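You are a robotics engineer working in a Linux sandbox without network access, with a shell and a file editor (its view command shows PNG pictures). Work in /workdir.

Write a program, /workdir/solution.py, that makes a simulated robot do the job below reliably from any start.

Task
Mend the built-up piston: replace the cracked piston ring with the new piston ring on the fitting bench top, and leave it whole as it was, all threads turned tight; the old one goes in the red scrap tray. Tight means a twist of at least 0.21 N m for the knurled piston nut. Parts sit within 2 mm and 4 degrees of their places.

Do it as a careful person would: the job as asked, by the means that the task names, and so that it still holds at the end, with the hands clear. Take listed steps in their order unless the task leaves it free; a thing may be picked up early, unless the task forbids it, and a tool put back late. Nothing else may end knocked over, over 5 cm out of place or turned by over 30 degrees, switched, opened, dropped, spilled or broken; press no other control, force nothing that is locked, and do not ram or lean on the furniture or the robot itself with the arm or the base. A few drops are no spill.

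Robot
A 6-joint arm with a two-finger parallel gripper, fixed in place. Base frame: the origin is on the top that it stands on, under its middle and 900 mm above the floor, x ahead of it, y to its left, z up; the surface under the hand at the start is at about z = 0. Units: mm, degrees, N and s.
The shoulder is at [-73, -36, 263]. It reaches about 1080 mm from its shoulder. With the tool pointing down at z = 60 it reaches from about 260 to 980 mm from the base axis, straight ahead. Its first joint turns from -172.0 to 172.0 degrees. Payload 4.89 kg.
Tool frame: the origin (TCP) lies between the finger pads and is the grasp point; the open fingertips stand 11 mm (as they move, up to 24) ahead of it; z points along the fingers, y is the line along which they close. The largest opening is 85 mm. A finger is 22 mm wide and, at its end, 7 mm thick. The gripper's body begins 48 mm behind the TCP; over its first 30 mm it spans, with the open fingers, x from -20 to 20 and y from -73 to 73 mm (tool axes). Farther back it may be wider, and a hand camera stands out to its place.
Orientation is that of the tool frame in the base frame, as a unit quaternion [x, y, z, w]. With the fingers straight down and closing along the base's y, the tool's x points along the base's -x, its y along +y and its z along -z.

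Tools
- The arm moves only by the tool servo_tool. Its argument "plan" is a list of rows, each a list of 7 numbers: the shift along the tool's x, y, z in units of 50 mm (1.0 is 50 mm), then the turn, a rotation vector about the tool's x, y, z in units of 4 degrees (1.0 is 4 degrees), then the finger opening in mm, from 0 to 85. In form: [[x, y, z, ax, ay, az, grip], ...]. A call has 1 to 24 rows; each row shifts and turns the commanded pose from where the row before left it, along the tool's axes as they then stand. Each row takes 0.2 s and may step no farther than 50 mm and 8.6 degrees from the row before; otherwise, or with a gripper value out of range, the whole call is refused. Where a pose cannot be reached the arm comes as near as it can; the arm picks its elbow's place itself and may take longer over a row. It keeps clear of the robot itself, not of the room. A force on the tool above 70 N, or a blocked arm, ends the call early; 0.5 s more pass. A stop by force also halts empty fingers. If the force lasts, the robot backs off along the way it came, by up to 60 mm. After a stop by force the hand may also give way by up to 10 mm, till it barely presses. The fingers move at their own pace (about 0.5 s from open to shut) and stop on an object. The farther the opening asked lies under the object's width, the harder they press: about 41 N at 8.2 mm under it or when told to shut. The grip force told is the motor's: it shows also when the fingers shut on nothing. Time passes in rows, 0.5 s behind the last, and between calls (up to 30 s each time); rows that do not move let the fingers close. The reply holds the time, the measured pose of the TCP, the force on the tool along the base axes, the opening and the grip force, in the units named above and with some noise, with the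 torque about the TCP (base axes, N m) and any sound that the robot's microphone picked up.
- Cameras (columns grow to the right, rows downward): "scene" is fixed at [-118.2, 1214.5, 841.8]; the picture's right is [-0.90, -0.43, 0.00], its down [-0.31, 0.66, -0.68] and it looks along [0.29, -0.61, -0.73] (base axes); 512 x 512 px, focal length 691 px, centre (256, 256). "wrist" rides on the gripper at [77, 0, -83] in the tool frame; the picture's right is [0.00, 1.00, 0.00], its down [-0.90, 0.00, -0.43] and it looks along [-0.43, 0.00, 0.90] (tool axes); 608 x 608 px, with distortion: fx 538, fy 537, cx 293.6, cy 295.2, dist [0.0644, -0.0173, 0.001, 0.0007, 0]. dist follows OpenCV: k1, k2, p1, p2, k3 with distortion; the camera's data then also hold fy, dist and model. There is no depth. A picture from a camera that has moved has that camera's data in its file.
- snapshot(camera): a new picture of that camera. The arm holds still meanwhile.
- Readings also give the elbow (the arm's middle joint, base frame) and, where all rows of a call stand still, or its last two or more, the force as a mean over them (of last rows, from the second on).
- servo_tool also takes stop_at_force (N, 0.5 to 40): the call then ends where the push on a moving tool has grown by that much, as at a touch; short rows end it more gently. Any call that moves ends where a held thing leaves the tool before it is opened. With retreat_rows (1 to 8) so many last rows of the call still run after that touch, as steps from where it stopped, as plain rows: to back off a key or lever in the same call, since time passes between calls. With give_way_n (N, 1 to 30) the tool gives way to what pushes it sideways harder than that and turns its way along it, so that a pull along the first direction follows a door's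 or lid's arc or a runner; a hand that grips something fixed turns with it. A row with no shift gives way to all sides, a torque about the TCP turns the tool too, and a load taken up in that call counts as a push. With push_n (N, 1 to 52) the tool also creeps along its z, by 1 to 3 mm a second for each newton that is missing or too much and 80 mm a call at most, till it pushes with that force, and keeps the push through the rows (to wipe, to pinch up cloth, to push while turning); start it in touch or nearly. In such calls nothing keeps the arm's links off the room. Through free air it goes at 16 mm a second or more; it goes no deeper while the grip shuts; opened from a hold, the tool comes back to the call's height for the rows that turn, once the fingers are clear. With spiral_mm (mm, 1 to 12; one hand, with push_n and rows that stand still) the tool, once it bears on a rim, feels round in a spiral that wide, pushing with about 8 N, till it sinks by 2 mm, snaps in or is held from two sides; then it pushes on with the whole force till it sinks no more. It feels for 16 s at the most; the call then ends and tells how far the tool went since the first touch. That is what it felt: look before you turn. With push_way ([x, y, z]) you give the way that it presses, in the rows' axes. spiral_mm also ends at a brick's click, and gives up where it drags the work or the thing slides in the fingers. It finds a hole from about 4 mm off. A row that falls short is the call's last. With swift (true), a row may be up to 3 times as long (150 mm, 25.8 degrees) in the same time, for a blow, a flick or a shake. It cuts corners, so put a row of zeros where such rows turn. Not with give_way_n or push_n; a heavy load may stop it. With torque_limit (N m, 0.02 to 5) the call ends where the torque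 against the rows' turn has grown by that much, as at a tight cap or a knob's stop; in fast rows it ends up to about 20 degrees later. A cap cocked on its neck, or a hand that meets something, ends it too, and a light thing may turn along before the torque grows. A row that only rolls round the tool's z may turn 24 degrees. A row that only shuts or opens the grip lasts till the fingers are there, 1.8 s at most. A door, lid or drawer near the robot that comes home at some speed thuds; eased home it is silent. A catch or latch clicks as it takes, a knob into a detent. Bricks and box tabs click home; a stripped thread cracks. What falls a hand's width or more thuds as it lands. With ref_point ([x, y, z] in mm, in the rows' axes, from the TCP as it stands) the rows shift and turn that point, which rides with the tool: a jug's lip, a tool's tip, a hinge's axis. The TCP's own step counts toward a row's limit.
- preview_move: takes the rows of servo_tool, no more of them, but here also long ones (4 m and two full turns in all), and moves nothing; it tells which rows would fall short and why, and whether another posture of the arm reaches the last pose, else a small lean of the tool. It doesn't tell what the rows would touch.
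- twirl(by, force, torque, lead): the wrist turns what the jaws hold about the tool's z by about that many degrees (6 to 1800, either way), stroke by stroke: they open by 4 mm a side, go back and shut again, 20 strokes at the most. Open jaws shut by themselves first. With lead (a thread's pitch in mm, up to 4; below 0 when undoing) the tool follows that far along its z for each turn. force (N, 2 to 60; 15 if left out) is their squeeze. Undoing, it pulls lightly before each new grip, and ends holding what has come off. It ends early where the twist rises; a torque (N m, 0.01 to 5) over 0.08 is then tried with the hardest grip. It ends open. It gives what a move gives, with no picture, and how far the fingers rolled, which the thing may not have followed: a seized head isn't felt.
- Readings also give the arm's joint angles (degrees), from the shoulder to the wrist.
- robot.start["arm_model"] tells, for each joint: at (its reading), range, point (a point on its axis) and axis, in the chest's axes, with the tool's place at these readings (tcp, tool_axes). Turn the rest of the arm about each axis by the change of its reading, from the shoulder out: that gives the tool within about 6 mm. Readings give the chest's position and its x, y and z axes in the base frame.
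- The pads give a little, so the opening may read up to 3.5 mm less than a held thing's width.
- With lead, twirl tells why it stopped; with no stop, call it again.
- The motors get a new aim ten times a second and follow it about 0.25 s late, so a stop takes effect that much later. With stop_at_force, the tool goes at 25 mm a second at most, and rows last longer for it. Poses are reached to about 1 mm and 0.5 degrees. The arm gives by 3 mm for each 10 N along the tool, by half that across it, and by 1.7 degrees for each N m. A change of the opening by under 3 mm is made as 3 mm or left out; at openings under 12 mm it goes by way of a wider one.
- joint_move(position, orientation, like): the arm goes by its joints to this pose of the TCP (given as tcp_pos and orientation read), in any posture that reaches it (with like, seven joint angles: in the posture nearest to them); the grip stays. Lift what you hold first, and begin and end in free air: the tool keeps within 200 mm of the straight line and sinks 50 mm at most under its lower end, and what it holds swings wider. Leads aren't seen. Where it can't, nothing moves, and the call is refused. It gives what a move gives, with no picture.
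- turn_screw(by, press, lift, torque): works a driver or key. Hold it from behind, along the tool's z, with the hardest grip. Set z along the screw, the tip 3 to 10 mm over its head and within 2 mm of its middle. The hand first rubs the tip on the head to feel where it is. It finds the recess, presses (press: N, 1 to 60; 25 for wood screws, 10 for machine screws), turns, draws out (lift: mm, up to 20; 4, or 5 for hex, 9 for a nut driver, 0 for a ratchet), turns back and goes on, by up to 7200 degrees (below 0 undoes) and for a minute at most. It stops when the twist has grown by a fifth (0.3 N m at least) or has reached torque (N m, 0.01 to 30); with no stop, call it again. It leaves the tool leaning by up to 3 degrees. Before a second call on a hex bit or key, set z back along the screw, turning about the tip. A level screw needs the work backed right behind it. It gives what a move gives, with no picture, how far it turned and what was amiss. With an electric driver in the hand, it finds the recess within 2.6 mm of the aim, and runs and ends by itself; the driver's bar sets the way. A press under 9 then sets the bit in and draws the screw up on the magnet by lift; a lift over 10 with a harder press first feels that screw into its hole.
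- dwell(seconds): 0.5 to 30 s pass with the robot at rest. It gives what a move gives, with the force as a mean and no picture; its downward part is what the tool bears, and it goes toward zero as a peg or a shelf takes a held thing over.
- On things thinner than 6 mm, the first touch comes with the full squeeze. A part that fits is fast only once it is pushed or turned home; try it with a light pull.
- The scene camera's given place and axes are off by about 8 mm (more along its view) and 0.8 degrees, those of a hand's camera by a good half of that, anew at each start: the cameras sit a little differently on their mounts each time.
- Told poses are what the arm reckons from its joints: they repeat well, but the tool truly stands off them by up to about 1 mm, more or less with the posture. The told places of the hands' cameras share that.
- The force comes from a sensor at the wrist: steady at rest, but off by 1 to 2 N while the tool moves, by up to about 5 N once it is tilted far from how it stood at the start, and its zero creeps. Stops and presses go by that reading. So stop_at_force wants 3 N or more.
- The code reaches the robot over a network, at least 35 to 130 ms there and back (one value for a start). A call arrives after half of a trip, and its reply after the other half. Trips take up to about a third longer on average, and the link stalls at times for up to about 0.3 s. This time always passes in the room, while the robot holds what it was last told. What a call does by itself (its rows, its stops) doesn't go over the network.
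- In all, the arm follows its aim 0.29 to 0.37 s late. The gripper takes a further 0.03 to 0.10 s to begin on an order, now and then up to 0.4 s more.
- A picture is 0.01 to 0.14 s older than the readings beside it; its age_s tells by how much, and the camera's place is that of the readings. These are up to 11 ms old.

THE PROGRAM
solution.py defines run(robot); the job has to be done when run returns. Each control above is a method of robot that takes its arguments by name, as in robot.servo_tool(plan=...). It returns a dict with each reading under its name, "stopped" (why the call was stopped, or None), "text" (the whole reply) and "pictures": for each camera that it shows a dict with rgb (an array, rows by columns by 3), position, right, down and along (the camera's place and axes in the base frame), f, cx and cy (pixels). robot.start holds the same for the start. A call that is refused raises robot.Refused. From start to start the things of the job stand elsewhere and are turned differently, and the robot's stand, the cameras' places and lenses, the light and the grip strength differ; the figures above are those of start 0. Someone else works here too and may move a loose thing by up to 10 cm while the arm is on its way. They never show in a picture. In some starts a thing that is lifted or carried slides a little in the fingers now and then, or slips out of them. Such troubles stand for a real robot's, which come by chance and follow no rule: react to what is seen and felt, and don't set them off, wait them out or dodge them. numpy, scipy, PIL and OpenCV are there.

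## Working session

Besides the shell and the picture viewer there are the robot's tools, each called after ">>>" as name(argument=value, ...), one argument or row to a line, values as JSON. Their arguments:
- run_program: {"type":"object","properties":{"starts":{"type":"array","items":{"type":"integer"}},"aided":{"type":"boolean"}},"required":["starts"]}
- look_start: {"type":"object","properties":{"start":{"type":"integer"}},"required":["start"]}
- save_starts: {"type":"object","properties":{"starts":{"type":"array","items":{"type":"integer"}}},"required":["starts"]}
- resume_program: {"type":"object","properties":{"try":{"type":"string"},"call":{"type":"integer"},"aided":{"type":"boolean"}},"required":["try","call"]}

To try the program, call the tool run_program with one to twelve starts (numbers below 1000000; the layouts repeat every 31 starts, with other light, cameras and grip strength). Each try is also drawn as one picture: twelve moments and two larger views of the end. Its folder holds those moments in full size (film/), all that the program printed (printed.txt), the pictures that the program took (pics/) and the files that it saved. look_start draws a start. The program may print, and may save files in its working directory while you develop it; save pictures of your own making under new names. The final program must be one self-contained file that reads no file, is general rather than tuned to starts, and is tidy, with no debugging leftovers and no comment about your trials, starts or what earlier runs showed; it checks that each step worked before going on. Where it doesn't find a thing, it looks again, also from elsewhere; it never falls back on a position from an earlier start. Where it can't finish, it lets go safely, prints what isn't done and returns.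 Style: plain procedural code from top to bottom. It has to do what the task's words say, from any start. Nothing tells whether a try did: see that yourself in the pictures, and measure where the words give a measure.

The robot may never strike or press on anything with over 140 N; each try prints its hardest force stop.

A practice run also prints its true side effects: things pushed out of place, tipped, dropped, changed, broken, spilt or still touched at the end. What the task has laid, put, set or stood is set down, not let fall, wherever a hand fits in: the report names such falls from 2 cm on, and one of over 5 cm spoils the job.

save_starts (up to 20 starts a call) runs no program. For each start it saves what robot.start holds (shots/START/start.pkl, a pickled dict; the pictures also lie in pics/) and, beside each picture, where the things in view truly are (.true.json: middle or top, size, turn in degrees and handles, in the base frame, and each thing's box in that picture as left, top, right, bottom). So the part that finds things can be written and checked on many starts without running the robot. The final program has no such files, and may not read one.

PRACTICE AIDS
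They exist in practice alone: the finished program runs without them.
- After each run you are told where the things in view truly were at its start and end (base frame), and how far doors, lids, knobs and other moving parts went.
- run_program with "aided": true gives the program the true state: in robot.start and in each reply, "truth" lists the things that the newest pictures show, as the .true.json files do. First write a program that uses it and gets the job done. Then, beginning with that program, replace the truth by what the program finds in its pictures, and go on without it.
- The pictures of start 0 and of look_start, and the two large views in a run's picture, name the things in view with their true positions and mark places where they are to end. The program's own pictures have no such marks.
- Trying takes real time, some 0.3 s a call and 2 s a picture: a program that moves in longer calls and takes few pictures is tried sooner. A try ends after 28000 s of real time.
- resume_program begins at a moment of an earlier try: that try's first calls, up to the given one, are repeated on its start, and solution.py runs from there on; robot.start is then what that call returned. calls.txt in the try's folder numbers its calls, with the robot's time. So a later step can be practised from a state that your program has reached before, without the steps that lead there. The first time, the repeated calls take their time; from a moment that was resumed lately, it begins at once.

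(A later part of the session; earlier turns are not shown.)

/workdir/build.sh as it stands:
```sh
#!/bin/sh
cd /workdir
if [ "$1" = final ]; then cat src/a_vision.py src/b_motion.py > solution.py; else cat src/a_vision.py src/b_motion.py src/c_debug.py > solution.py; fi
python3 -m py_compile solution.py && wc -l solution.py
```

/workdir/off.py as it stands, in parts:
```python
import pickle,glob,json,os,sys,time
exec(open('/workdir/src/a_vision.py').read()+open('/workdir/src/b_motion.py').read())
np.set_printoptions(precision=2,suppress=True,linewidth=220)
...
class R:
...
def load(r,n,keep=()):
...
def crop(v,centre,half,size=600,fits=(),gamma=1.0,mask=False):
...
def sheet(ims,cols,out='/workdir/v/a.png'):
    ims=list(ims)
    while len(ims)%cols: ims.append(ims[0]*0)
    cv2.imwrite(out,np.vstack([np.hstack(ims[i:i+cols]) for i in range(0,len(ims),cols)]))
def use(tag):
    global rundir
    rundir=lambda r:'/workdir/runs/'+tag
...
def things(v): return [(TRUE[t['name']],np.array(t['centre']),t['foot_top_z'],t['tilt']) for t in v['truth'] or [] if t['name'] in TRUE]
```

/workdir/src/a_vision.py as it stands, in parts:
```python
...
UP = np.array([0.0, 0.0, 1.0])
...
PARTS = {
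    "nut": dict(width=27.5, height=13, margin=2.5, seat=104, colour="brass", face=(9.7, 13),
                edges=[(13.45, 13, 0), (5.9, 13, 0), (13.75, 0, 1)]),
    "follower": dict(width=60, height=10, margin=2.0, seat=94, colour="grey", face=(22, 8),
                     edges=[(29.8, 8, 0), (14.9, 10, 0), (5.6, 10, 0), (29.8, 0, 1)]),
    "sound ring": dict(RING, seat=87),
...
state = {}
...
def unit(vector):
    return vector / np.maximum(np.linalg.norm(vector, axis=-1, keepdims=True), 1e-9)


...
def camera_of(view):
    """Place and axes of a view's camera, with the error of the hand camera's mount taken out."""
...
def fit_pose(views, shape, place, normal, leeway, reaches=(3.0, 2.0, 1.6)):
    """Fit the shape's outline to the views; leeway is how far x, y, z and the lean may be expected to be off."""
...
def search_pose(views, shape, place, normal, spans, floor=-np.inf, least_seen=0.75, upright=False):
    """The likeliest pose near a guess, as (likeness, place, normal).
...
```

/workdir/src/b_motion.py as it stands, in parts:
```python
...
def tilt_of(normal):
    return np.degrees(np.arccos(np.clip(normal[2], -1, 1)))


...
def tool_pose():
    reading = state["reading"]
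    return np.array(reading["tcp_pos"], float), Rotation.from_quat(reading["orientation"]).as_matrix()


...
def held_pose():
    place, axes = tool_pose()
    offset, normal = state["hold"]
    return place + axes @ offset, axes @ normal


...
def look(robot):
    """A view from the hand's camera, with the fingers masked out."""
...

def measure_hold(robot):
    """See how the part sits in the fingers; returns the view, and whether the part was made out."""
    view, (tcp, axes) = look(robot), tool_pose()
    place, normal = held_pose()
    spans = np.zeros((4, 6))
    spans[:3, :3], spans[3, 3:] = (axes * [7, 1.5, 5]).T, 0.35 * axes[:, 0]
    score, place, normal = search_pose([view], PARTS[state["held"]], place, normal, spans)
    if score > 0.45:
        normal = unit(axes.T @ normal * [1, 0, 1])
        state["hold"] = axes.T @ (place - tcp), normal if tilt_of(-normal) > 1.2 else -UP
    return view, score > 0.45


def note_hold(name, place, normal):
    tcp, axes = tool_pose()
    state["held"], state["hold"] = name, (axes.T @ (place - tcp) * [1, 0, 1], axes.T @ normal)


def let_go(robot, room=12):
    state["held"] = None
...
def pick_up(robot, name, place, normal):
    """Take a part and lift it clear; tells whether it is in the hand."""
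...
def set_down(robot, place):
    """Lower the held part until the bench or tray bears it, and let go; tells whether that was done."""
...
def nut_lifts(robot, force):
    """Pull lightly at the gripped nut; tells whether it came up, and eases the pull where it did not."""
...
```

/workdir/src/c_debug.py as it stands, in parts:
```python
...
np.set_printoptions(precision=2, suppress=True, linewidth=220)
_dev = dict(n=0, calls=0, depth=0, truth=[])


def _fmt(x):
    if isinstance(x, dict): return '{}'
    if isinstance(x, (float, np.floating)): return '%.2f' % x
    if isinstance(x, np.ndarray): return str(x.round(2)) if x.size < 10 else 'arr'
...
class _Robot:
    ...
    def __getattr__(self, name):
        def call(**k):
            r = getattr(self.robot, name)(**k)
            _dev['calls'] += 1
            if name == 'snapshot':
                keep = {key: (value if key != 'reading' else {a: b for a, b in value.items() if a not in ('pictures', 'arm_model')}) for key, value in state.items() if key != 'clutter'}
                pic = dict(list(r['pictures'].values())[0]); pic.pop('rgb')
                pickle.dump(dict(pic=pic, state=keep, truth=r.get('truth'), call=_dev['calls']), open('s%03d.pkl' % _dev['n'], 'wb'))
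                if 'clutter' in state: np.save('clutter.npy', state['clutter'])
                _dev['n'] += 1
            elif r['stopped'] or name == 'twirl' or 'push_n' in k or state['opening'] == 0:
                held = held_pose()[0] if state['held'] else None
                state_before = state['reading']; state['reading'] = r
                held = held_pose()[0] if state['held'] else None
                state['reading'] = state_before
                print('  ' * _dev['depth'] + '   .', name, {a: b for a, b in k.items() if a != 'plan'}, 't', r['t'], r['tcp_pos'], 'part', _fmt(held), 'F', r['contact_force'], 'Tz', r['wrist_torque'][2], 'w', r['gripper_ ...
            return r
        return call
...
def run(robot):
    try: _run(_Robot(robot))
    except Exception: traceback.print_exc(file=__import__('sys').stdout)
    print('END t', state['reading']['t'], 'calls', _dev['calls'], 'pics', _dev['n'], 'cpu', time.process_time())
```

```bash
cd /workdir && cat > odd.sh <<'E'
#!/bin/sh
# unusual events of a run group: odd.sh 011
for d in runs/$1_start*; do f=$d/log.txt; [ -f $f ] || f=$d/printed.txt; echo "== $d $(grep -c 'slide_down' $f) slides, $(grep -c '> pick_up' $f) picks; $(tail -1 $f)"; grep -i "slipped\|-> None\|-> False\|Stopped\|Traceback\|Error\|({}, False)\|sound'" $f | grep -v "nut_lifts(5" | sed 's/  */ /g' | cut -c1-150; done
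E
chmod +x odd.sh; ./odd.sh 011; for n in 1 3 4 5 6 7 8 9; do echo $n; grep "measure_hold" runs/011_start$n/printed.txt | sed 's/.*hold (//; s/  */ /g' | awk -F']' '{printf "%s]%s | ", $1, substr($3,7)}'; echo; grep "slide_down\|nut_lifts" runs/011_start$n/printed.txt | sed 's/.*-> //' | tr '\n' ' '; echo; done
```

```text
== runs/011_start1 5 slides, 10 picks; END t 750.2 calls 293 pics 53 cpu 74.757968715
 . servo_tool {'stop_at_force': 4} t 286.8 [-26.3, 634.8, 26.0] part [-26.48 635.23 -1.15] F [-0.3, 0.3, 0.6] Tz 0.01 w 28.1 38.9 j7 -0.3 stopped in r
 . servo_tool {'stop_at_force': 4} t 313.0 [-32.4, 515.3, 21.4] part [-32.36 515.31 -0.08] F [-0.6, 0.0, -1.2] Tz 0.0 w 59.6 38.6 j7 -0.2 stopped in r
 . servo_tool {'stop_at_force': 4} t 339.7 [207.5, 490.7, 21.1] part [207.93 491.31 -0.09] F [-0.7, 0.4, 0.7] Tz 0.01 w 59.9 38.6 j7 0.1 stopped in ro
 . servo_tool {'stop_at_force': 4} t 367.2 [207.3, 647.0, 22.6] part [207.45 647.54 -0.74] F [-0.9, 0.2, 1.0] Tz 0.01 w 58.8 38.5 j7 -24.0 stopped in 
 . servo_tool {'stop_at_force': 4} t 396.1 [153.5, 783.1, 25.3] part [153.24 782.85 3.23] F [-0.6, -0.2, 1.1] Tz 0.02 w 60.3 38.8 j7 23.9 stopped in r
 . servo_tool {'stop_at_force': 5} t 427.4 [93.7, 568.5, 89.9] part [ 93.8 569.06 69.8 ] F [-0.4, 0.4, 1.2] Tz 0.02 w 59.9 38.2 j7 0.0 stopped in row 
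 . servo_tool {'stop_at_force': 5} t 454.4 [93.6, 569.6, 99.0] part [ 93.53 570.07 76.63] F [-0.2, 0.0, 1.3] Tz 0.01 w 58.8 38.8 j7 -0.1 stopped in ro
 . servo_tool {'stop_at_force': 5} t 479.1 [93.1, 569.0, 108.4] part [ 93.19 569.57 87.17] F [0.2, -0.1, 1.3] Tz 0.02 w 59.9 38.9 j7 0.2 stopped in ro
 . servo_tool {'stop_at_force': 5} t 504.6 [93.9, 568.0, 124.9] part [ 94.01 568.62 103.57] F [-0.8, 0.1, 0.9] Tz 0.01 w 59.6 39.1 j7 0.1 stopped in r
 . servo_tool {'stop_at_force': 5} t 507.1 [93.0, 567.9, 124.8] part [ 93.14 568.55 103.48] F [0.2, 0.1, 1.3] Tz 0.0 w 59.6 38.9 j7 -0.3 stopped in ro
 . servo_tool {'stop_at_force': 5} t 509.6 [93.4, 569.4, 124.9] part [ 93.32 569.99 103.57] F [0.2, -1.1, 0.7] Tz 0.02 w 59.6 38.8 j7 0.0 stopped in r
 . servo_tool {'stop_at_force': 5} t 512.1 [93.0, 568.9, 125.5] part [ 93.1 569.67 104.18] F [0.2, 0.1, -1.1] Tz 0.02 w 59.6 38.8 j7 0.2 stopped in ro
 . servo_tool {'stop_at_force': 5} t 515.7 [93.1, 568.8, 115.1] part [ 93.25 569.35 93.77] F [-0.6, 0.4, -0.9] Tz 0.02 w 59.6 39.0 j7 -0.1 stopped in 
 . servo_tool {'stop_at_force': 5} t 538.2 [93.8, 569.1, 139.8] part [ 93.91 569.82 112.06] F [-0.5, 1.2, 1.1] Tz 0.02 w 28.1 39.3 j7 0.1 stopped in r
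 . servo_tool {'stop_at_force': 5} t 565.7 [94.1, 568.8, 137.6] part None F [0.0, 1.2, 0.6] Tz -0.02 w 27.8 38.7 j7 149.7 stopped in row 5: the force 
== runs/011_start3 5 slides, 10 picks; END t 779.8 calls 289 pics 53 cpu 69.359988893
 . servo_tool {'stop_at_force': 4} t 290.2 [685.4, -24.1, 25.8] part [686.51 -24.01 -0.34] F [-0.6, -0.7, 0.5] Tz 0.0 w 26.8 37.3 j7 0.0 stopped in ro
 . servo_tool {'stop_at_force': 4} t 317.8 [566.7, -18.2, 21.5] part [567.02 -17.37 0.11] F [-1.2, -0.5, -0.6] Tz -0.01 w 59.5 36.8 j7 -0.6 stopped in
 . servo_tool {'stop_at_force': 4} t 345.6 [482.8, -144.8, 20.9] part [ 482.91 -143.98 0.4 ] F [-0.9, -0.6, 0.4] Tz -0.02 w 60.5 37.0 j7 -0.1 stopped 
 . servo_tool {'stop_at_force': 4} t 376.0 [752.2, -114.0, 22.4] part [ 752.87 -113.97 -0.04] F [-0.9, -1.3, 0.6] Tz 0.0 w 58.8 36.6 j7 24.1 stopped i
 . servo_tool {'stop_at_force': 4} t 406.5 [802.8, -250.7, 25.9] part [ 803.3 -250.07 3.96] F [-0.2, -1.0, 0.7] Tz -0.02 w 60.5 36.4 j7 15.8 stopped i
 . servo_tool {'stop_at_force': 5} t 442.3 [619.9, -144.1, 91.5] part [ 620.14 -143.69 70. ] F [-0.2, 0.0, 0.0] Tz 0.0 w 60.5 36.7 j7 0.2 stopped in r
 . servo_tool {'stop_at_force': 5} t 470.8 [620.1, -144.4, 99.3] part [ 621.19 -144.09 77.45] F [-0.6, -1.5, 0.6] Tz 0.0 w 58.8 36.4 j7 -0.4 stopped i
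 . servo_tool {'stop_at_force': 5} t 498.1 [620.8, -145.0, 108.2] part [ 621.48 -144.55 87.28] F [-0.8, -1.0, 0.7] Tz -0.02 w 60.1 37.1 j7 -0.3 stoppe
 . servo_tool {'stop_at_force': 5} t 526.2 [620.2, -143.6, 125.4] part [ 620.64 -143.14 104.67] F [-0.2, -0.4, -0.4] Tz -0.02 w 59.5 36.7 j7 -0.2 stop
 . servo_tool {'stop_at_force': 5} t 530.2 [620.0, -144.8, 115.2] part [ 620.44 -144.34 94.47] F [-0.9, -0.2, 0.7] Tz -0.01 w 59.5 36.4 j7 -0.3 stoppe
 . servo_tool {'stop_at_force': 5} t 555.0 [620.0, -144.1, 140.0] part [ 620.93 -143.99 112.68] F [-0.8, -0.4, -0.1] Tz 0.0 w 26.8 36.6 j7 0.1 stopped
 . servo_tool {'stop_at_force': 5} t 584.1 [619.5, -144.0, 137.8] part None F [-0.4, -0.6, -0.5] Tz -0.02 w 26.8 36.4 j7 149.6 stopped in row 3: the f
 . servo_tool {'stop_at_force': 5} t 585.2 [619.5, -144.1, 137.8] part None F [-0.3, -0.7, -0.4] Tz -0.04 w 26.8 36.9 j7 149.6 stopped in row 1: the f
== runs/011_start4 5 slides, 10 picks; END t 766.0 calls 295 pics 53 cpu 69.347767545
 . servo_tool {'stop_at_force': 4} t 283.8 [114.1, 487.7, 26.5] part [113.51 487.86 -0.8 ] F [-0.3, -0.1, 0.7] Tz 0.01 w 28.1 40.6 j7 -0.3 stopped in 
 . servo_tool {'stop_at_force': 4} t 311.4 [23.2, 553.6, 21.5] part [ 22.9 553.12 -0.51] F [0.1, 0.2, -1.5] Tz 0.01 w 59.9 41.0 j7 0.0 stopped in row 
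 . servo_tool {'stop_at_force': 4} t 339.7 [24.4, 686.7, 20.8] part [ 24.02 686.1 0.13] F [0.0, 0.0, 0.6] Tz 0.01 w 60.5 41.0 j7 -0.1 stopped in row 6
 . servo_tool {'stop_at_force': 4} t 367.3 [215.4, 499.7, 21.6] part [215.67 500.32 -0.29] F [-0.2, 0.1, 0.6] Tz 0.01 w 59.2 41.2 j7 -0.2 stopped in r
 . servo_tool {'stop_at_force': 4} t 396.9 [226.1, 766.1, 25.1] part [225.97 765.99 4.42] F [0.4, 0.1, 0.7] Tz 0.01 w 60.5 41.3 j7 48.3 stopped in row
 . servo_tool {'stop_at_force': 5} t 428.8 [144.2, 619.6, 91.0] part [143.58 619.85 69.92] F [0.2, 0.0, 0.4] Tz 0.0 w 59.6 40.6 j7 -0.3 stopped in row
 . servo_tool {'stop_at_force': 5} t 455.5 [143.3, 618.3, 98.9] part [143.74 619.38 76.65] F [1.0, -0.4, 1.3] Tz 0.01 w 59.2 40.3 j7 0.1 stopped in ro
 . servo_tool {'stop_at_force': 5} t 482.1 [144.3, 619.6, 109.1] part [143.92 619.82 86.84] F [0.3, 0.1, 1.4] Tz -0.01 w 60.5 40.3 j7 0.0 stopped in r
 . servo_tool {'stop_at_force': 5} t 509.2 [143.3, 619.2, 115.6] part [143.29 619.52 93.94] F [0.7, -0.5, 0.2] Tz 0.01 w 59.9 40.8 j7 0.0 stopped in r
 . servo_tool {'stop_at_force': 5} t 534.8 [143.6, 619.4, 139.6] part [143.83 620.39 112.49] F [0.8, 0.2, 1.0] Tz 0.0 w 28.1 41.1 j7 -0.3 stopped in r
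 . servo_tool {'stop_at_force': 5} t 563.7 [143.9, 619.9, 137.6] part None F [1.0, -0.2, 0.2] Tz -0.02 w 28.1 41.3 j7 150.0 stopped in row 5: the forc
== runs/011_start5 5 slides, 11 picks; END t 755.8 calls 308 pics 55 cpu 72.695625599
 . servo_tool {'stop_at_force': 4} t 281.1 [201.2, 654.2, 26.3] part [201.12 653.72 -1.19] F [-0.5, 0.2, 0.6] Tz 0.03 w 28.1 41.9 j7 -24.3 stopped in 
 . servo_tool {'stop_at_force': 4} t 306.9 [-32.2, 516.3, 21.1] part [-32.58 515.7 0.13] F [-0.7, -0.2, 1.1] Tz 0.03 w 59.5 41.8 j7 -0.3 stopped in ro
 . servo_tool {'stop_at_force': 4} t 332.7 [62.8, 437.4, 20.6] part [ 62.78 436.92 -0.7 ] F [-0.4, 0.0, 0.2] Tz 0.01 w 60.5 41.7 j7 0.2 stopped in row
 . servo_tool {'stop_at_force': 4} t 359.6 [177.0, 749.3, 23.0] part [177.04 749.32 0.02] F [-0.5, -0.1, 1.3] Tz 0.0 w 58.8 41.7 j7 -0.2 stopped in ro
 . servo_tool {'stop_at_force': 4} t 387.8 [15.6, 733.0, 25.5] part [ 15.36 733.4 3.86] F [0.0, 0.1, 0.9] Tz 0.0 w 60.5 42.0 j7 -40.2 stopped in row 5
 . servo_tool {'stop_at_force': 5} t 418.0 [93.7, 568.7, 91.5] part [ 93.77 569.46 69.86] F [-0.6, 0.2, 1.1] Tz 0.0 w 60.5 42.1 j7 -0.1 stopped in row
 . servo_tool {'stop_at_force': 5} t 443.4 [94.2, 568.9, 99.2] part [ 93.92 569.56 76.31] F [-0.8, 0.4, 0.9] Tz 0.01 w 58.8 41.8 j7 -0.1 stopped in ro
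 . servo_tool {'stop_at_force': 5} t 468.3 [93.1, 568.2, 108.1] part [ 92.95 569.26 86.89] F [-0.5, 0.6, 1.8] Tz 0.01 w 59.5 42.3 j7 -0.4 stopped in r
The follower slipped out of the fingers; looking for it.
 . servo_tool {'stop_at_force': 5} t 510.2 [93.7, 569.2, 115.0] part [ 93.32 568.65 94.19] F [-0.4, 0.4, -0.9] Tz -0.01 w 58.8 41.4 j7 0.0 stopped in 
 . servo_tool {'stop_at_force': 5} t 533.8 [93.7, 569.4, 139.7] part [ 93.66 569.82 112.25] F [-0.3, 0.8, 1.2] Tz 0.0 w 28.1 41.3 j7 0.2 stopped in ro
 . servo_tool {'stop_at_force': 5} t 560.8 [94.2, 568.7, 138.0] part None F [-0.2, 1.0, 0.4] Tz -0.02 w 27.6 41.8 j7 150.0 stopped in row 5: the force
 . servo_tool {'stop_at_force': 5} t 561.9 [94.2, 568.7, 138.0] part None F [0.0, 0.7, 0.4] Tz -0.02 w 27.6 42.0 j7 150.0 stopped in row 1: the force 
== runs/011_start6 8 slides, 10 picks; END t 778.2 calls 303 pics 56 cpu 74.537814629
 . servo_tool {'stop_at_force': 4} t 287.0 [603.8, 170.6, 25.9] part [602.85 170.86 -0.87] F [0.4, 0.7, 1.5] Tz 0.01 w 26.7 40.6 j7 0.0 stopped in row
 . servo_tool {'stop_at_force': 4} t 315.9 [706.0, 273.4, 20.8] part [705.55 273.48 0.25] F [0.7, 0.7, 0.8] Tz 0.03 w 59.7 40.7 j7 -31.9 stopped in ro
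 . servo_tool {'stop_at_force': 4} t 344.1 [543.1, 433.6, 19.7] part [543.09 434.31 -0.12] F [0.0, 1.2, 1.5] Tz 0.01 w 60.4 40.7 j7 -8.2 stopped in ro
 . servo_tool {'stop_at_force': 4} t 372.3 [501.6, 176.8, 21.7] part [501.1 177.16 -0.18] F [0.3, 0.6, 0.9] Tz 0.01 w 58.7 40.8 j7 0.1 stopped in row 
 . servo_tool {'stop_at_force': 4} t 401.9 [734.6, 496.1, 25.6] part [735.14 497.06 4.29] F [-0.5, 1.2, 0.6] Tz 0.01 w 60.4 40.7 j7 7.8 stopped in row
 . servo_tool {'stop_at_force': 5} t 433.2 [573.2, 301.8, 90.2] part [572.81 302.23 69.96] F [0.2, 0.6, 1.3] Tz 0.01 w 60.1 40.9 j7 0.1 stopped in row
 . servo_tool {'stop_at_force': 5} t 461.3 [573.1, 302.9, 99.3] part [573.41 303.42 76.6 ] F [0.2, 0.5, 1.0] Tz 0.0 w 58.7 41.4 j7 -0.2 stopped in row
 . servo_tool {'stop_at_force': 5} t 487.8 [574.0, 302.8, 107.7] part [573.29 303.17 86.69] F [0.1, 1.3, 1.4] Tz 0.0 w 60.4 40.8 j7 -0.1 stopped in ro
 . servo_tool {'stop_at_force': 5} t 515.1 [573.6, 302.7, 115.0] part [573.34 302.87 93.88] F [0.4, 1.1, 0.7] Tz 0.01 w 59.7 40.9 j7 -0.2 stopped in r
 . servo_tool {'stop_at_force': 5} t 540.5 [570.7, 302.1, 146.0] part [572.4 302.89 117.72] F [1.0, 0.5, 1.2] Tz 0.01 w 26.4 41.1 j7 -0.3 stopped in r
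 . servo_tool {'stop_at_force': 5} t 545.6 [571.4, 301.5, 146.0] part [572.8 302.49 117.97] F [0.4, 1.2, 0.8] Tz 0.01 w 26.4 40.4 j7 0.0 stopped in ro
 . servo_tool {'stop_at_force': 5} t 550.6 [571.1, 301.7, 145.9] part [572.42 302.47 118.04] F [1.1, 0.8, 0.8] Tz 0.0 w 26.4 41.0 j7 -0.3 stopped in r
 . servo_tool {'stop_at_force': 5} t 556.3 [573.0, 302.0, 140.0] part [574.44 302.82 111.68] F [0.4, 0.7, 1.0] Tz 0.0 w 26.4 40.7 j7 0.1 stopped in ro
 . servo_tool {'stop_at_force': 5} t 585.1 [573.7, 302.4, 138.0] part None F [2.2, 1.0, 0.9] Tz -0.04 w 26.7 40.3 j7 150.0 stopped in row 5: the force
== runs/011_start7 5 slides, 11 picks; END t 785.5 calls 298 pics 56 cpu 76.824756958
 . servo_tool {'stop_at_force': 4} t 293.6 [-27.4, 635.4, 27.0] part [-28.38 635.63 -0.97] F [-0.2, 0.6, 0.3] Tz -0.01 w 28.0 35.8 j7 0.0 stopped in r
 . servo_tool {'stop_at_force': 4} t 320.1 [-33.6, 515.9, 21.4] part [-34.84 515.64 0.08] F [0.1, 0.1, -2.0] Tz -0.01 w 59.6 35.4 j7 -0.4 stopped in r
 . servo_tool {'stop_at_force': 4} t 348.1 [86.2, 431.9, 20.9] part [ 85.93 432.16 0.06] F [0.0, 0.8, 0.5] Tz 0.01 w 60.3 35.5 j7 -0.4 stopped in row 
 . servo_tool {'stop_at_force': 4} t 377.1 [217.9, 515.8, 22.7] part [217.77 516.24 -0.24] F [-0.4, 1.2, 0.5] Tz 0.0 w 58.8 35.5 j7 0.1 stopped in row
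 . servo_tool {'stop_at_force': 4} t 406.2 [153.7, 735.2, 25.1] part [153.92 735.81 3.85] F [0.0, 0.8, 1.2] Tz -0.01 w 60.1 35.5 j7 31.9 stopped in ro
 . servo_tool {'stop_at_force': 5} t 438.8 [92.5, 568.8, 91.5] part [ 92.07 569.73 70.1 ] F [-0.2, 0.1, 1.0] Tz -0.01 w 59.6 35.9 j7 -0.3 stopped in r
 . servo_tool {'stop_at_force': 5} t 466.2 [92.0, 569.4, 99.3] part [ 91.73 570.41 76.94] F [-0.5, 0.3, 0.3] Tz -0.01 w 58.8 36.0 j7 -0.3 stopped in r
 pick_up(sound ring [ 85.23 431.39 -0. ] [0. 0. 1.]) -> False #38
 examine(sound ring [ 85.23 431.39 -0. ] False) -> None #39
 . servo_tool {'stop_at_force': 5} t 513.3 [91.8, 569.7, 107.8] part [ 91.37 569.92 86.87] F [-0.3, 0.5, 0.1] Tz -0.01 w 60.1 36.2 j7 0.0 stopped in r
 . servo_tool {'stop_at_force': 5} t 540.1 [91.7, 568.6, 115.6] part [ 91.43 569.63 94.35] F [0.2, 0.5, -1.8] Tz 0.0 w 59.6 35.7 j7 -0.3 stopped in ro
 . servo_tool {'stop_at_force': 5} t 564.6 [92.2, 569.6, 140.2] part [ 91.81 570.93 112.72] F [-1.0, 1.2, 0.5] Tz -0.02 w 28.0 35.9 j7 0.0 stopped in 
 . servo_tool {'stop_at_force': 5} t 593.5 [92.7, 569.3, 137.6] part None F [0.5, 0.6, 0.1] Tz -0.03 w 27.6 35.7 j7 149.7 stopped in row 5: the force 
== runs/011_start8 5 slides, 11 picks; END t 785.5 calls 296 pics 55 cpu 74.780512689
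 . servo_tool {'stop_at_force': 4} t 292.6 [-38.2, 699.1, 27.4] part [-38.16 700.64 0.07] F [-0.2, 0.1, 1.1] Tz 0.0 w 27.7 43.8 j7 7.7 stopped in row 
 . servo_tool {'stop_at_force': 4} t 319.7 [202.3, 754.0, 22.5] part [202.66 754.34 0.51] F [0.3, -0.6, -1.2] Tz 0.01 w 59.1 43.8 j7 -24.0 stopped in 
 . servo_tool {'stop_at_force': 4} t 348.0 [-25.9, 598.6, 20.9] part [-25.86 599.03 0.35] F [0.7, 0.4, 0.4] Tz 0.0 w 59.9 43.7 j7 0.1 stopped in row 5
 . servo_tool {} t 369.1 [220.5, 616.7, 155.3] part [220.18 616.24 133.45] F [-1.1, -0.6, 0.3] Tz -0.01 w 47.3 0.0 j7 -0.2 stopped in row 4: the held 
The spacer slipped out of the fingers; looking for it.
 . servo_tool {'stop_at_force': 4} t 400.3 [30.0, 849.0, 25.5] part [ 30.12 848.86 4.56] F [-0.2, 0.9, 1.2] Tz 0.01 w 59.6 43.9 j7 -32.1 stopped in ro
 . servo_tool {'stop_at_force': 5} t 432.6 [94.1, 670.5, 91.0] part [ 94.09 670.35 70.12] F [0.5, -0.8, 1.3] Tz 0.01 w 59.6 44.3 j7 -0.2 stopped in ro
 . servo_tool {'stop_at_force': 5} t 460.7 [94.5, 669.7, 99.9] part [ 94.28 670.54 76.89] F [-0.3, -0.2, 0.5] Tz 0.0 w 58.5 43.9 j7 -0.1 stopped in ro
 . servo_tool {} t 479.5 [-25.7, 599.0, 117.6] part [-25.75 599.15 96.3 ] F [-0.3, -1.4, 0.0] Tz -0.01 w 48.4 0.0 j7 -0.6 stopped in row 6: the held t
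The sound ring slipped out of the fingers; looking for it.
 . servo_tool {'stop_at_force': 5} t 507.1 [94.3, 670.4, 108.5] part [ 94.06 670.27 87.38] F [0.0, -0.7, 1.6] Tz 0.03 w 59.6 44.1 j7 -0.2 stopped in r
 . servo_tool {'stop_at_force': 5} t 534.7 [94.3, 670.2, 115.8] part [ 94.41 670.61 94.09] F [0.0, -1.0, 1.1] Tz 0.01 w 59.1 43.4 j7 0.1 stopped in ro
 . servo_tool {'stop_at_force': 5} t 559.9 [94.3, 670.7, 140.0] part [ 94.73 671.18 112.75] F [1.0, 0.0, 0.9] Tz 0.0 w 26.3 42.4 j7 0.0 stopped in row
 . servo_tool {'stop_at_force': 5} t 589.6 [94.1, 670.5, 138.4] part None F [0.6, -1.5, 0.8] Tz 0.0 w 26.9 43.5 j7 149.6 stopped in row 5: the force o
== runs/011_start9 6 slides, 10 picks; END t 764.2 calls 288 pics 54 cpu 76.277385955
 . servo_tool {} t 282.3 [34.3, 592.5, 155.2] part [ 34.43 592.41 128.6 ] F [0.4, 0.0, -0.1] Tz -0.02 w 15.6 0.0 j7 -25.5 stopped in row 16: the held 
The nut slipped out of the fingers; looking for it.
 . servo_tool {'stop_at_force': 4} t 311.2 [143.3, 430.3, 20.8] part [144.24 430.37 -0.17] F [0.3, -0.1, -1.6] Tz -0.02 w 60.0 37.8 j7 0.1 stopped in 
 . servo_tool {'stop_at_force': 4} t 338.8 [239.8, 670.6, 20.0] part [240.58 670.75 -0.64] F [0.3, -0.5, 0.9] Tz -0.01 w 60.4 37.9 j7 -32.4 stopped in
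 . servo_tool {'stop_at_force': 4} t 367.6 [30.0, 483.3, 22.2] part [ 30.51 483.01 -0.62] F [0.4, -0.3, 1.0] Tz 0.0 w 58.8 37.8 j7 -0.1 stopped in row
 . servo_tool {'stop_at_force': 4} t 396.7 [99.7, 791.1, 25.1] part [100.3 790.31 3.79] F [0.6, -0.5, 0.5] Tz -0.02 w 60.4 37.5 j7 48.2 stopped in row
 . servo_tool {'stop_at_force': 5} t 431.8 [143.9, 567.6, 91.1] part [145.1 568.05 69.44] F [0.3, 0.6, 0.1] Tz -0.01 w 60.0 37.4 j7 0.2 stopped in row
 . servo_tool {'stop_at_force': 5} t 459.4 [143.4, 567.0, 99.8] part [144.83 568.05 76.29] F [0.0, -0.1, 1.7] Tz -0.02 w 58.8 37.9 j7 -0.1 stopped in 
 . servo_tool {'stop_at_force': 5} t 485.4 [143.9, 566.9, 107.5] part [144.95 567.44 86.21] F [-0.2, 0.5, 0.6] Tz 0.0 w 60.4 38.3 j7 0.0 stopped in ro
 . servo_tool {'stop_at_force': 5} t 512.1 [143.4, 567.8, 116.0] part [144.47 567.33 94.14] F [-0.3, 0.2, -1.2] Tz -0.01 w 60.0 37.9 j7 -0.1 stopped i
 . servo_tool {'stop_at_force': 5} t 536.9 [144.4, 568.8, 146.1] part [144.91 567.26 117.89] F [0.2, -0.1, 1.1] Tz -0.01 w 26.4 38.2 j7 0.3 stopped in
 . servo_tool {'stop_at_force': 5} t 542.5 [144.7, 570.3, 140.2] part [144.95 568.32 112.1 ] F [0.8, 0.6, 0.4] Tz -0.04 w 26.4 37.5 j7 -0.2 stopped in
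 . servo_tool {'stop_at_force': 5} t 571.2 [144.5, 568.2, 138.0] part None F [0.0, 3.4, 0.2] Tz 0.01 w 26.8 36.9 j7 149.9 stopped in row 5: the force 
1
[-0.46 0.09 27.15] 0.0 #16 | [-0.01 0.02 21.48] 0.0 #19 | [-0.71 -0.02 21.19] 0.0 #22 | [-0.54 -0.21 23.34] 0.0 #25 | [ 0.26 0.04 22.07] 0.0 #29 | [-0.54 0.04 20.1 ] 0.0 #33 | [-0.3 0.19 22.37] 0.0 #36 | [-0.51 0.07 21.23] 0.0 #39 | [-0.65 0.11 21.32] 0.0 #42 | [-0.63 0.18 27.74] 0.0 #45 | 
69.80  #33 76.63  #36 87.17  #39 93.77  #42 112.06  #45 False  #48 
3
[-0.89 0.4 26.15] 0.0 #16 | [-0.07 0.85 21.39] 0.0 #19 | [ 0.34 0.83 20.49] 0.0 #22 | [-0.43 0.57 22.43] 0.0 #25 | [ 0.15 0.72 21.94] 0.0 #29 | [-0.1 0.49 21.5 ] 0.0 #33 | [-0.74 0.75 21.86] 0.0 #36 | [-0.34 0.74 20.92] 0.0 #39 | [-0.14 0.61 20.73] 0.0 #42 | [-0.76 0.58 27.32] 0.0 #45 | 
70.00  #33 77.45  #36 87.28  #39 94.47  #42 112.68  #45 False  #48 
4
[ 0.17 0.55 27.3 ] 0.0 #16 | [ 0.51 0.08 22.01] 0.0 #19 | [ 0.66 0.41 20.67] 0.0 #22 | [-0.63 0.12 21.89] 0.0 #25 | [ 0.24 -0.05 20.68] 0.0 #29 | [-0.06 0.65 21.08] 0.0 #33 | [-1.09 0.01 22.25] 0.0 #36 | [-0.07 0.43 22.26] 0.0 #39 | [-0.27 0.09 21.66] 0.0 #42 | [-0.95 0.03 27.11] 0.0 #45 | 
69.92  #33 76.65  #36 86.84  #39 93.94  #42 112.49  #45 False  #48 
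5
[ 0.44 0.13 27.49] 0.0 #16 | [ 0.63 0.27 20.98] 0.0 #19 | [ 0.37 -0.15 21.3 ] 0.0 #22 | [-0.09 -0.02 22.98] 0.0 #25 | [-0.44 0.02 21.64] 0.0 #29 | [-0.72 0.11 21.64] 0.0 #33 | [-0.49 0.39 22.89] 0.0 #36 | [-0.92 0.44 21.21] 0.0 #39 | [ 0.67 0.23 20.81] 0.0 #44 | [-0.45 0.25 27.45] 0.0 #47 | 
69.86  #33 76.31  #36 86.89  #39 94.19  #44 112.25  #47 False  #50 
6
[ 0.98 0.38 26.77] 0.0 #16 | [ 0.25 0.4 20.55] 0.0 #19 | [-0.34 0.55 19.82] 0.0 #22 | [ 0.42 0.44 21.88] 0.0 #25 | [-0.87 0.72 21.31] 0.0 #29 | [ 0.24 0.57 20.23] 0.0 #33 | [-0.42 0.45 22.7 ] 0.0 #36 | [ 0.48 0.55 21.02] 0.0 #39 | [ 0.11 0.27 21.12] 0.0 #42 | [-1.76 0.3 28.28] 0.0 #45 | [-1.74 0.46 28.03] 0.0 #46 | [-1.39 0.34 27.86] 0.0 #47 | [-1.72 0.28 28.31] 0.0 #48 | 
69.96  #33 76.60  #36 86.69  #39 93.88  #42 117.72  #45 117.97  #46 118.04  #47 111.68  #48 False  #51 
7
[-0.2 1.03 27.97] 0.0 #16 | [ 0.38 1.13 21.33] 0.0 #19 | [-0.09 0.34 20.84] 0.0 #22 | [-0.26 0.26 22.95] 0.0 #25 | [-0.47 0.44 21.25] 0.0 #29 | [-0.68 0.64 21.41] 0.0 #33 | [-0.95 0.55 22.36] 0.0 #36 | [-0.11 0.51 20.93] 0.0 #42 | [-0.93 0.44 21.26] 0.0 #45 | [-1. 0.81 27.49] 0.0 #48 | 
70.10  #33 76.94  #36 86.87  #42 94.35  #45 112.72  #48 False  #51 
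8
[-1.43 0.04 27.33] 0.0 #16 | [-0.35 -0.29 21.99] 0.0 #19 | [-0.34 0.02 20.55] 0.0 #22 | [ 0.27 -0.06 20.93] 0.0 #29 | [ 0.23 -0.07 20.88] 0.0 #33 | [-0.73 0.39 23.01] 0.0 #36 | [ 0.15 0.17 21.12] 0.0 #41 | [-0.3 0.05 21.71] 0.0 #44 | [-0.5 -0.31 27.25] 0.0 #47 | 
70.12  #33 76.89  #36 87.38  #41 94.09  #44 112.75  #47 False  #50 
9
[-0.44 -0.75 20.98] 0.0 #19 | [-0.07 -0.79 20.64] 0.0 #22 | [ 0.2 -0.53 22.82] 0.0 #25 | [-0.06 -0.91 21.31] 0.0 #29 | [-0.85 -0.82 21.67] 0.0 #33 | [-1.42 -0.89 23.52] 0.0 #36 | [-0.92 -0.74 21.29] 0.0 #39 | [ 0.09 -1.08 21.87] 0.0 #42 | [ 1.26 -0.98 28.21] 0.0 #45 | [ 1.69 -1.07 28.1 ] 0.0 #46 | 
69.44  #33 76.29  #36 86.21  #39 94.14  #42 117.89  #45 112.10  #46 False  #49 
```

```bash
cd /workdir && python3 - <<'E'
b=open('src/b_motion.py').read()
def rep(s,old,new):
    assert s.count(old)==1,(s.count(old),old)
    return s.replace(old,new)
def between(s,start,end,new):
    i=s.index(start); j=s.index(end,i)
    return s[:i]+new+s[j:]
b=between(b,'def measure_hold','def note_hold','''def measure_hold(robot):
    """See how the part sits in the fingers; returns the view, and whether the part was made out."""
    view, (tcp, axes), part = look(robot), tool_pose(), PARTS[state["held"]]
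    expected, normal = held_pose()
    spans = np.zeros((4, 6))
    spans[:3, :3], spans[3, 3:] = (axes * [7, 1.5, 5]).T, 0.35 * axes[:, 0]
    score, place, normal = search_pose([view], part, expected, normal, spans)
    if score < 0.45:
        return view, False
    if abs(place[2] - expected[2]) < 1.8:
        # One picture tells distance poorly, so a part that has not plainly slid keeps the height at which it was taken.
        sight = place - camera_of(view)[0]
        place, normal = fit_pose([view], part, place + sight * (expected[2] - place[2]) / sight[2], normal, (2, 2, 0.01, 4))
    normal = unit(axes.T @ normal * [1, 0, 1])
    state["hold"] = axes.T @ (place - tcp), normal if tilt_of(-normal) > 1.2 else -UP
    return view, True


''')
open('src/b_motion.py','w').write(b)
c=open('src/c_debug.py').read()
c=rep(c,"_dev = dict(n=0, calls=0, depth=0, truth=[])","""_dev = dict(n=0, calls=0, depth=0, truth=[])
_print = print
_log = open('log.txt', 'w')
def print(*a, **k):
    _print(*a, file=_log, flush=True)
    if isinstance(a[0], str) and a[0][:3] in ('The', 'Sto', 'END', 'Tra'): _print(*a)""")
c=rep(c,"traceback.print_exc(file=__import__('sys').stdout)","print(traceback.format_exc())")
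c=rep(c,"(r['stopped'] or '')[:70], [l for l in r['text'].split('\\n') if 'sound' in l or 'hear' in l or 'rolled' in l])","(r['stopped'] or '').replace('stopped in row ', 'STOP').replace(': the force on the tool', '')[:45], [l for l in r['text'].split('\\n') if 'sound' in l or 'hear' in l or 'rolled' in l] or '')")
open('src/c_debug.py','w').write(c)
E
cat > lg.sh <<'E'
#!/bin/sh
f=runs/$1/log.txt; [ -f $f ] || f=runs/$1/printed.txt
grep -v "best_approach\|level_on_bench\|free_spot\|calibrate\|servo_tool {} t.*j7 [-0-9. ]*$\|set_down(\|pick_up(.*True" $f | sed 's/  */ /g; s/\[ /[/g' | cut -c1-${2:-170}
E
cat > odd.sh <<'E'
#!/bin/sh
for d in runs/$1_start*; do f=$d/log.txt; echo "== $d $(grep -c 'slide_down' $f) slides, $(grep -c 'STOP' $f) stops, $(grep -c '> pick_up' $f) picks; $(tail -1 $f)"; grep "slipped\|-> None\|-> False\|Stopped:\|Traceback\|Error\|({}, False)" $f | grep -v "nut_lifts(5" | sed 's/  */ /g' | cut -c1-110 | head -${2:-8}; done
E
./build.sh
cat > t11.py <<'E'
from off import *
for tag,ns in (('011_start6',(45,)),('011_start9',(45,)),('011_start7',(48,45)),('011_start1',(42,45)),('011_start3',(42,45)),('011_start8',(16,47))):
    use(tag)
    for n in ns:
        v=load(0,n); h0=state['hold'][0]; pic=dict(v); pic['rgb']=v['rgb'].astype(np.uint8)
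        measure_hold(R(pic)); print(tag,n,state['held'],h0,state['hold'])
E
python3 t11.py
```

```text
1123 solution.py
011_start6 45 nut [-0.03 -0.   26.9 ] (array([-0.46,  0.37, 26.9 ]), array([-0., -0., -1.]))
011_start9 45 nut [ 0.19  0.   26.9 ] (array([ 2.45, -1.03, 26.91]), array([-0., -0., -1.]))
011_start7 48 nut [ 0.35  0.   26.9 ] (array([-0.42,  0.82, 26.9 ]), array([-0., -0., -1.]))
011_start7 45 follower [-0.31  0.   21.2 ] (array([-0.87,  0.44, 21.2 ]), array([-0., -0., -1.]))
011_start1 42 follower [-0.48 -0.   21.  ] (array([-0.38,  0.14, 21.  ]), array([-0., -0., -1.]))
011_start1 45 nut [ 0.21  0.   26.7 ] (array([ 0.33,  0.25, 26.7 ]), array([-0., -0., -1.]))
011_start3 42 follower [-0.29 -0.   21.2 ] (array([-0.52,  0.63, 21.2 ]), array([-0., -0., -1.]))
011_start3 45 nut [-0.37  0.   26.9 ] (array([-0.39,  0.61, 26.9 ]), array([-0., -0., -1.]))
011_start8 16 nut [-0.07 -0.   26.6 ] (array([-0.75,  0.04, 26.6 ]), array([-0., -0., -1.]))
011_start8 47 nut [ 0.07 -0.   27.  ] (array([-0.3 , -0.31, 27.  ]), array([-0., -0., -1.]))
```

```bash
cd /workdir && cat > t9.py <<'E'
from off import *
for tag,ns,name in (('011_start9',(15,16,17,44,45,46,53),'nut'),('011_start5',(41,42,43),'follower'),('011_start8',(25,26,38,39,40),'spacer')):
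  use(tag)
  for n in ns:
    v=load(0,n); print(tag,n,tool_pose()[0],[(t['name'][:12],t['centre'],t['yaw'],t['tilt']) for t in v['truth'] if name in t['name']])
use('011_start9'); ims=[]
for n in (16,44,45,46):
    v=load(0,n); c=[x for x in things(v) if x[0]=='nut'][0][1]; ims.append(crop(v,c,90,400))
sheet(ims,4)
E
python3 t9.py
```

```text
011_start9 15 [144.3 569.6 138.6] [('knurled pist', [144.0, 570.0, 118.0], 63.0, 0)]
011_start9 16 [ 25.5 543.2 259.7] [('knurled pist', [48.0, 590.0, 6.0], 169.0, 0)]
011_start9 17 [ 48.9 588.3 155.4] [('knurled pist', [48.0, 590.0, 6.0], 169.0, 0)]
011_start9 44 [ 49.5 588.6 154.4] [('knurled pist', [48.0, 590.0, 6.0], 169.0, 0)]
011_start9 45 [144.8 567.8 154.7] [('knurled pist', [144.0, 567.0, 134.0], -112.0, 1)]
011_start9 46 [144.6 568.  154.9] [('knurled pist', [144.0, 567.0, 134.0], -112.0, 1)]
011_start9 53 [143.  568.7 130.3] [('knurled pist', [144.0, 570.0, 110.0], -136.0, 0)]
011_start5 41 [-33.1 515.5 155.3] [('piston follo', [-32.0, 517.0, 5.0], 103.0, 0)]
011_start5 42 [-35.8 466.1 260.1] [('piston follo', [-32.0, 517.0, 5.0], 97.0, 0)]
011_start5 43 [-32.5 516.8 154.7] [('piston follo', [-32.0, 517.0, 5.0], 97.0, 0)]
011_start8 25 [197.9 571.3 260. ] [('bronze space', [236.0, 638.0, 5.0], 34.0, 0)]
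011_start8 26 [236.7 638.  154.2] [('bronze space', [236.0, 638.0, 5.0], 34.0, 0)]
011_start8 38 [-26.2 598.2 154.3] [('bronze space', [94.0, 669.0, 82.0], 63.0, 0)]
011_start8 39 [-29.8 549.3 259.9] [('bronze space', [94.0, 669.0, 82.0], 63.0, 0)]
011_start8 40 [-31.5 600.2 154.6] [('bronze space', [94.0, 669.0, 82.0], 63.0, 0)]
```

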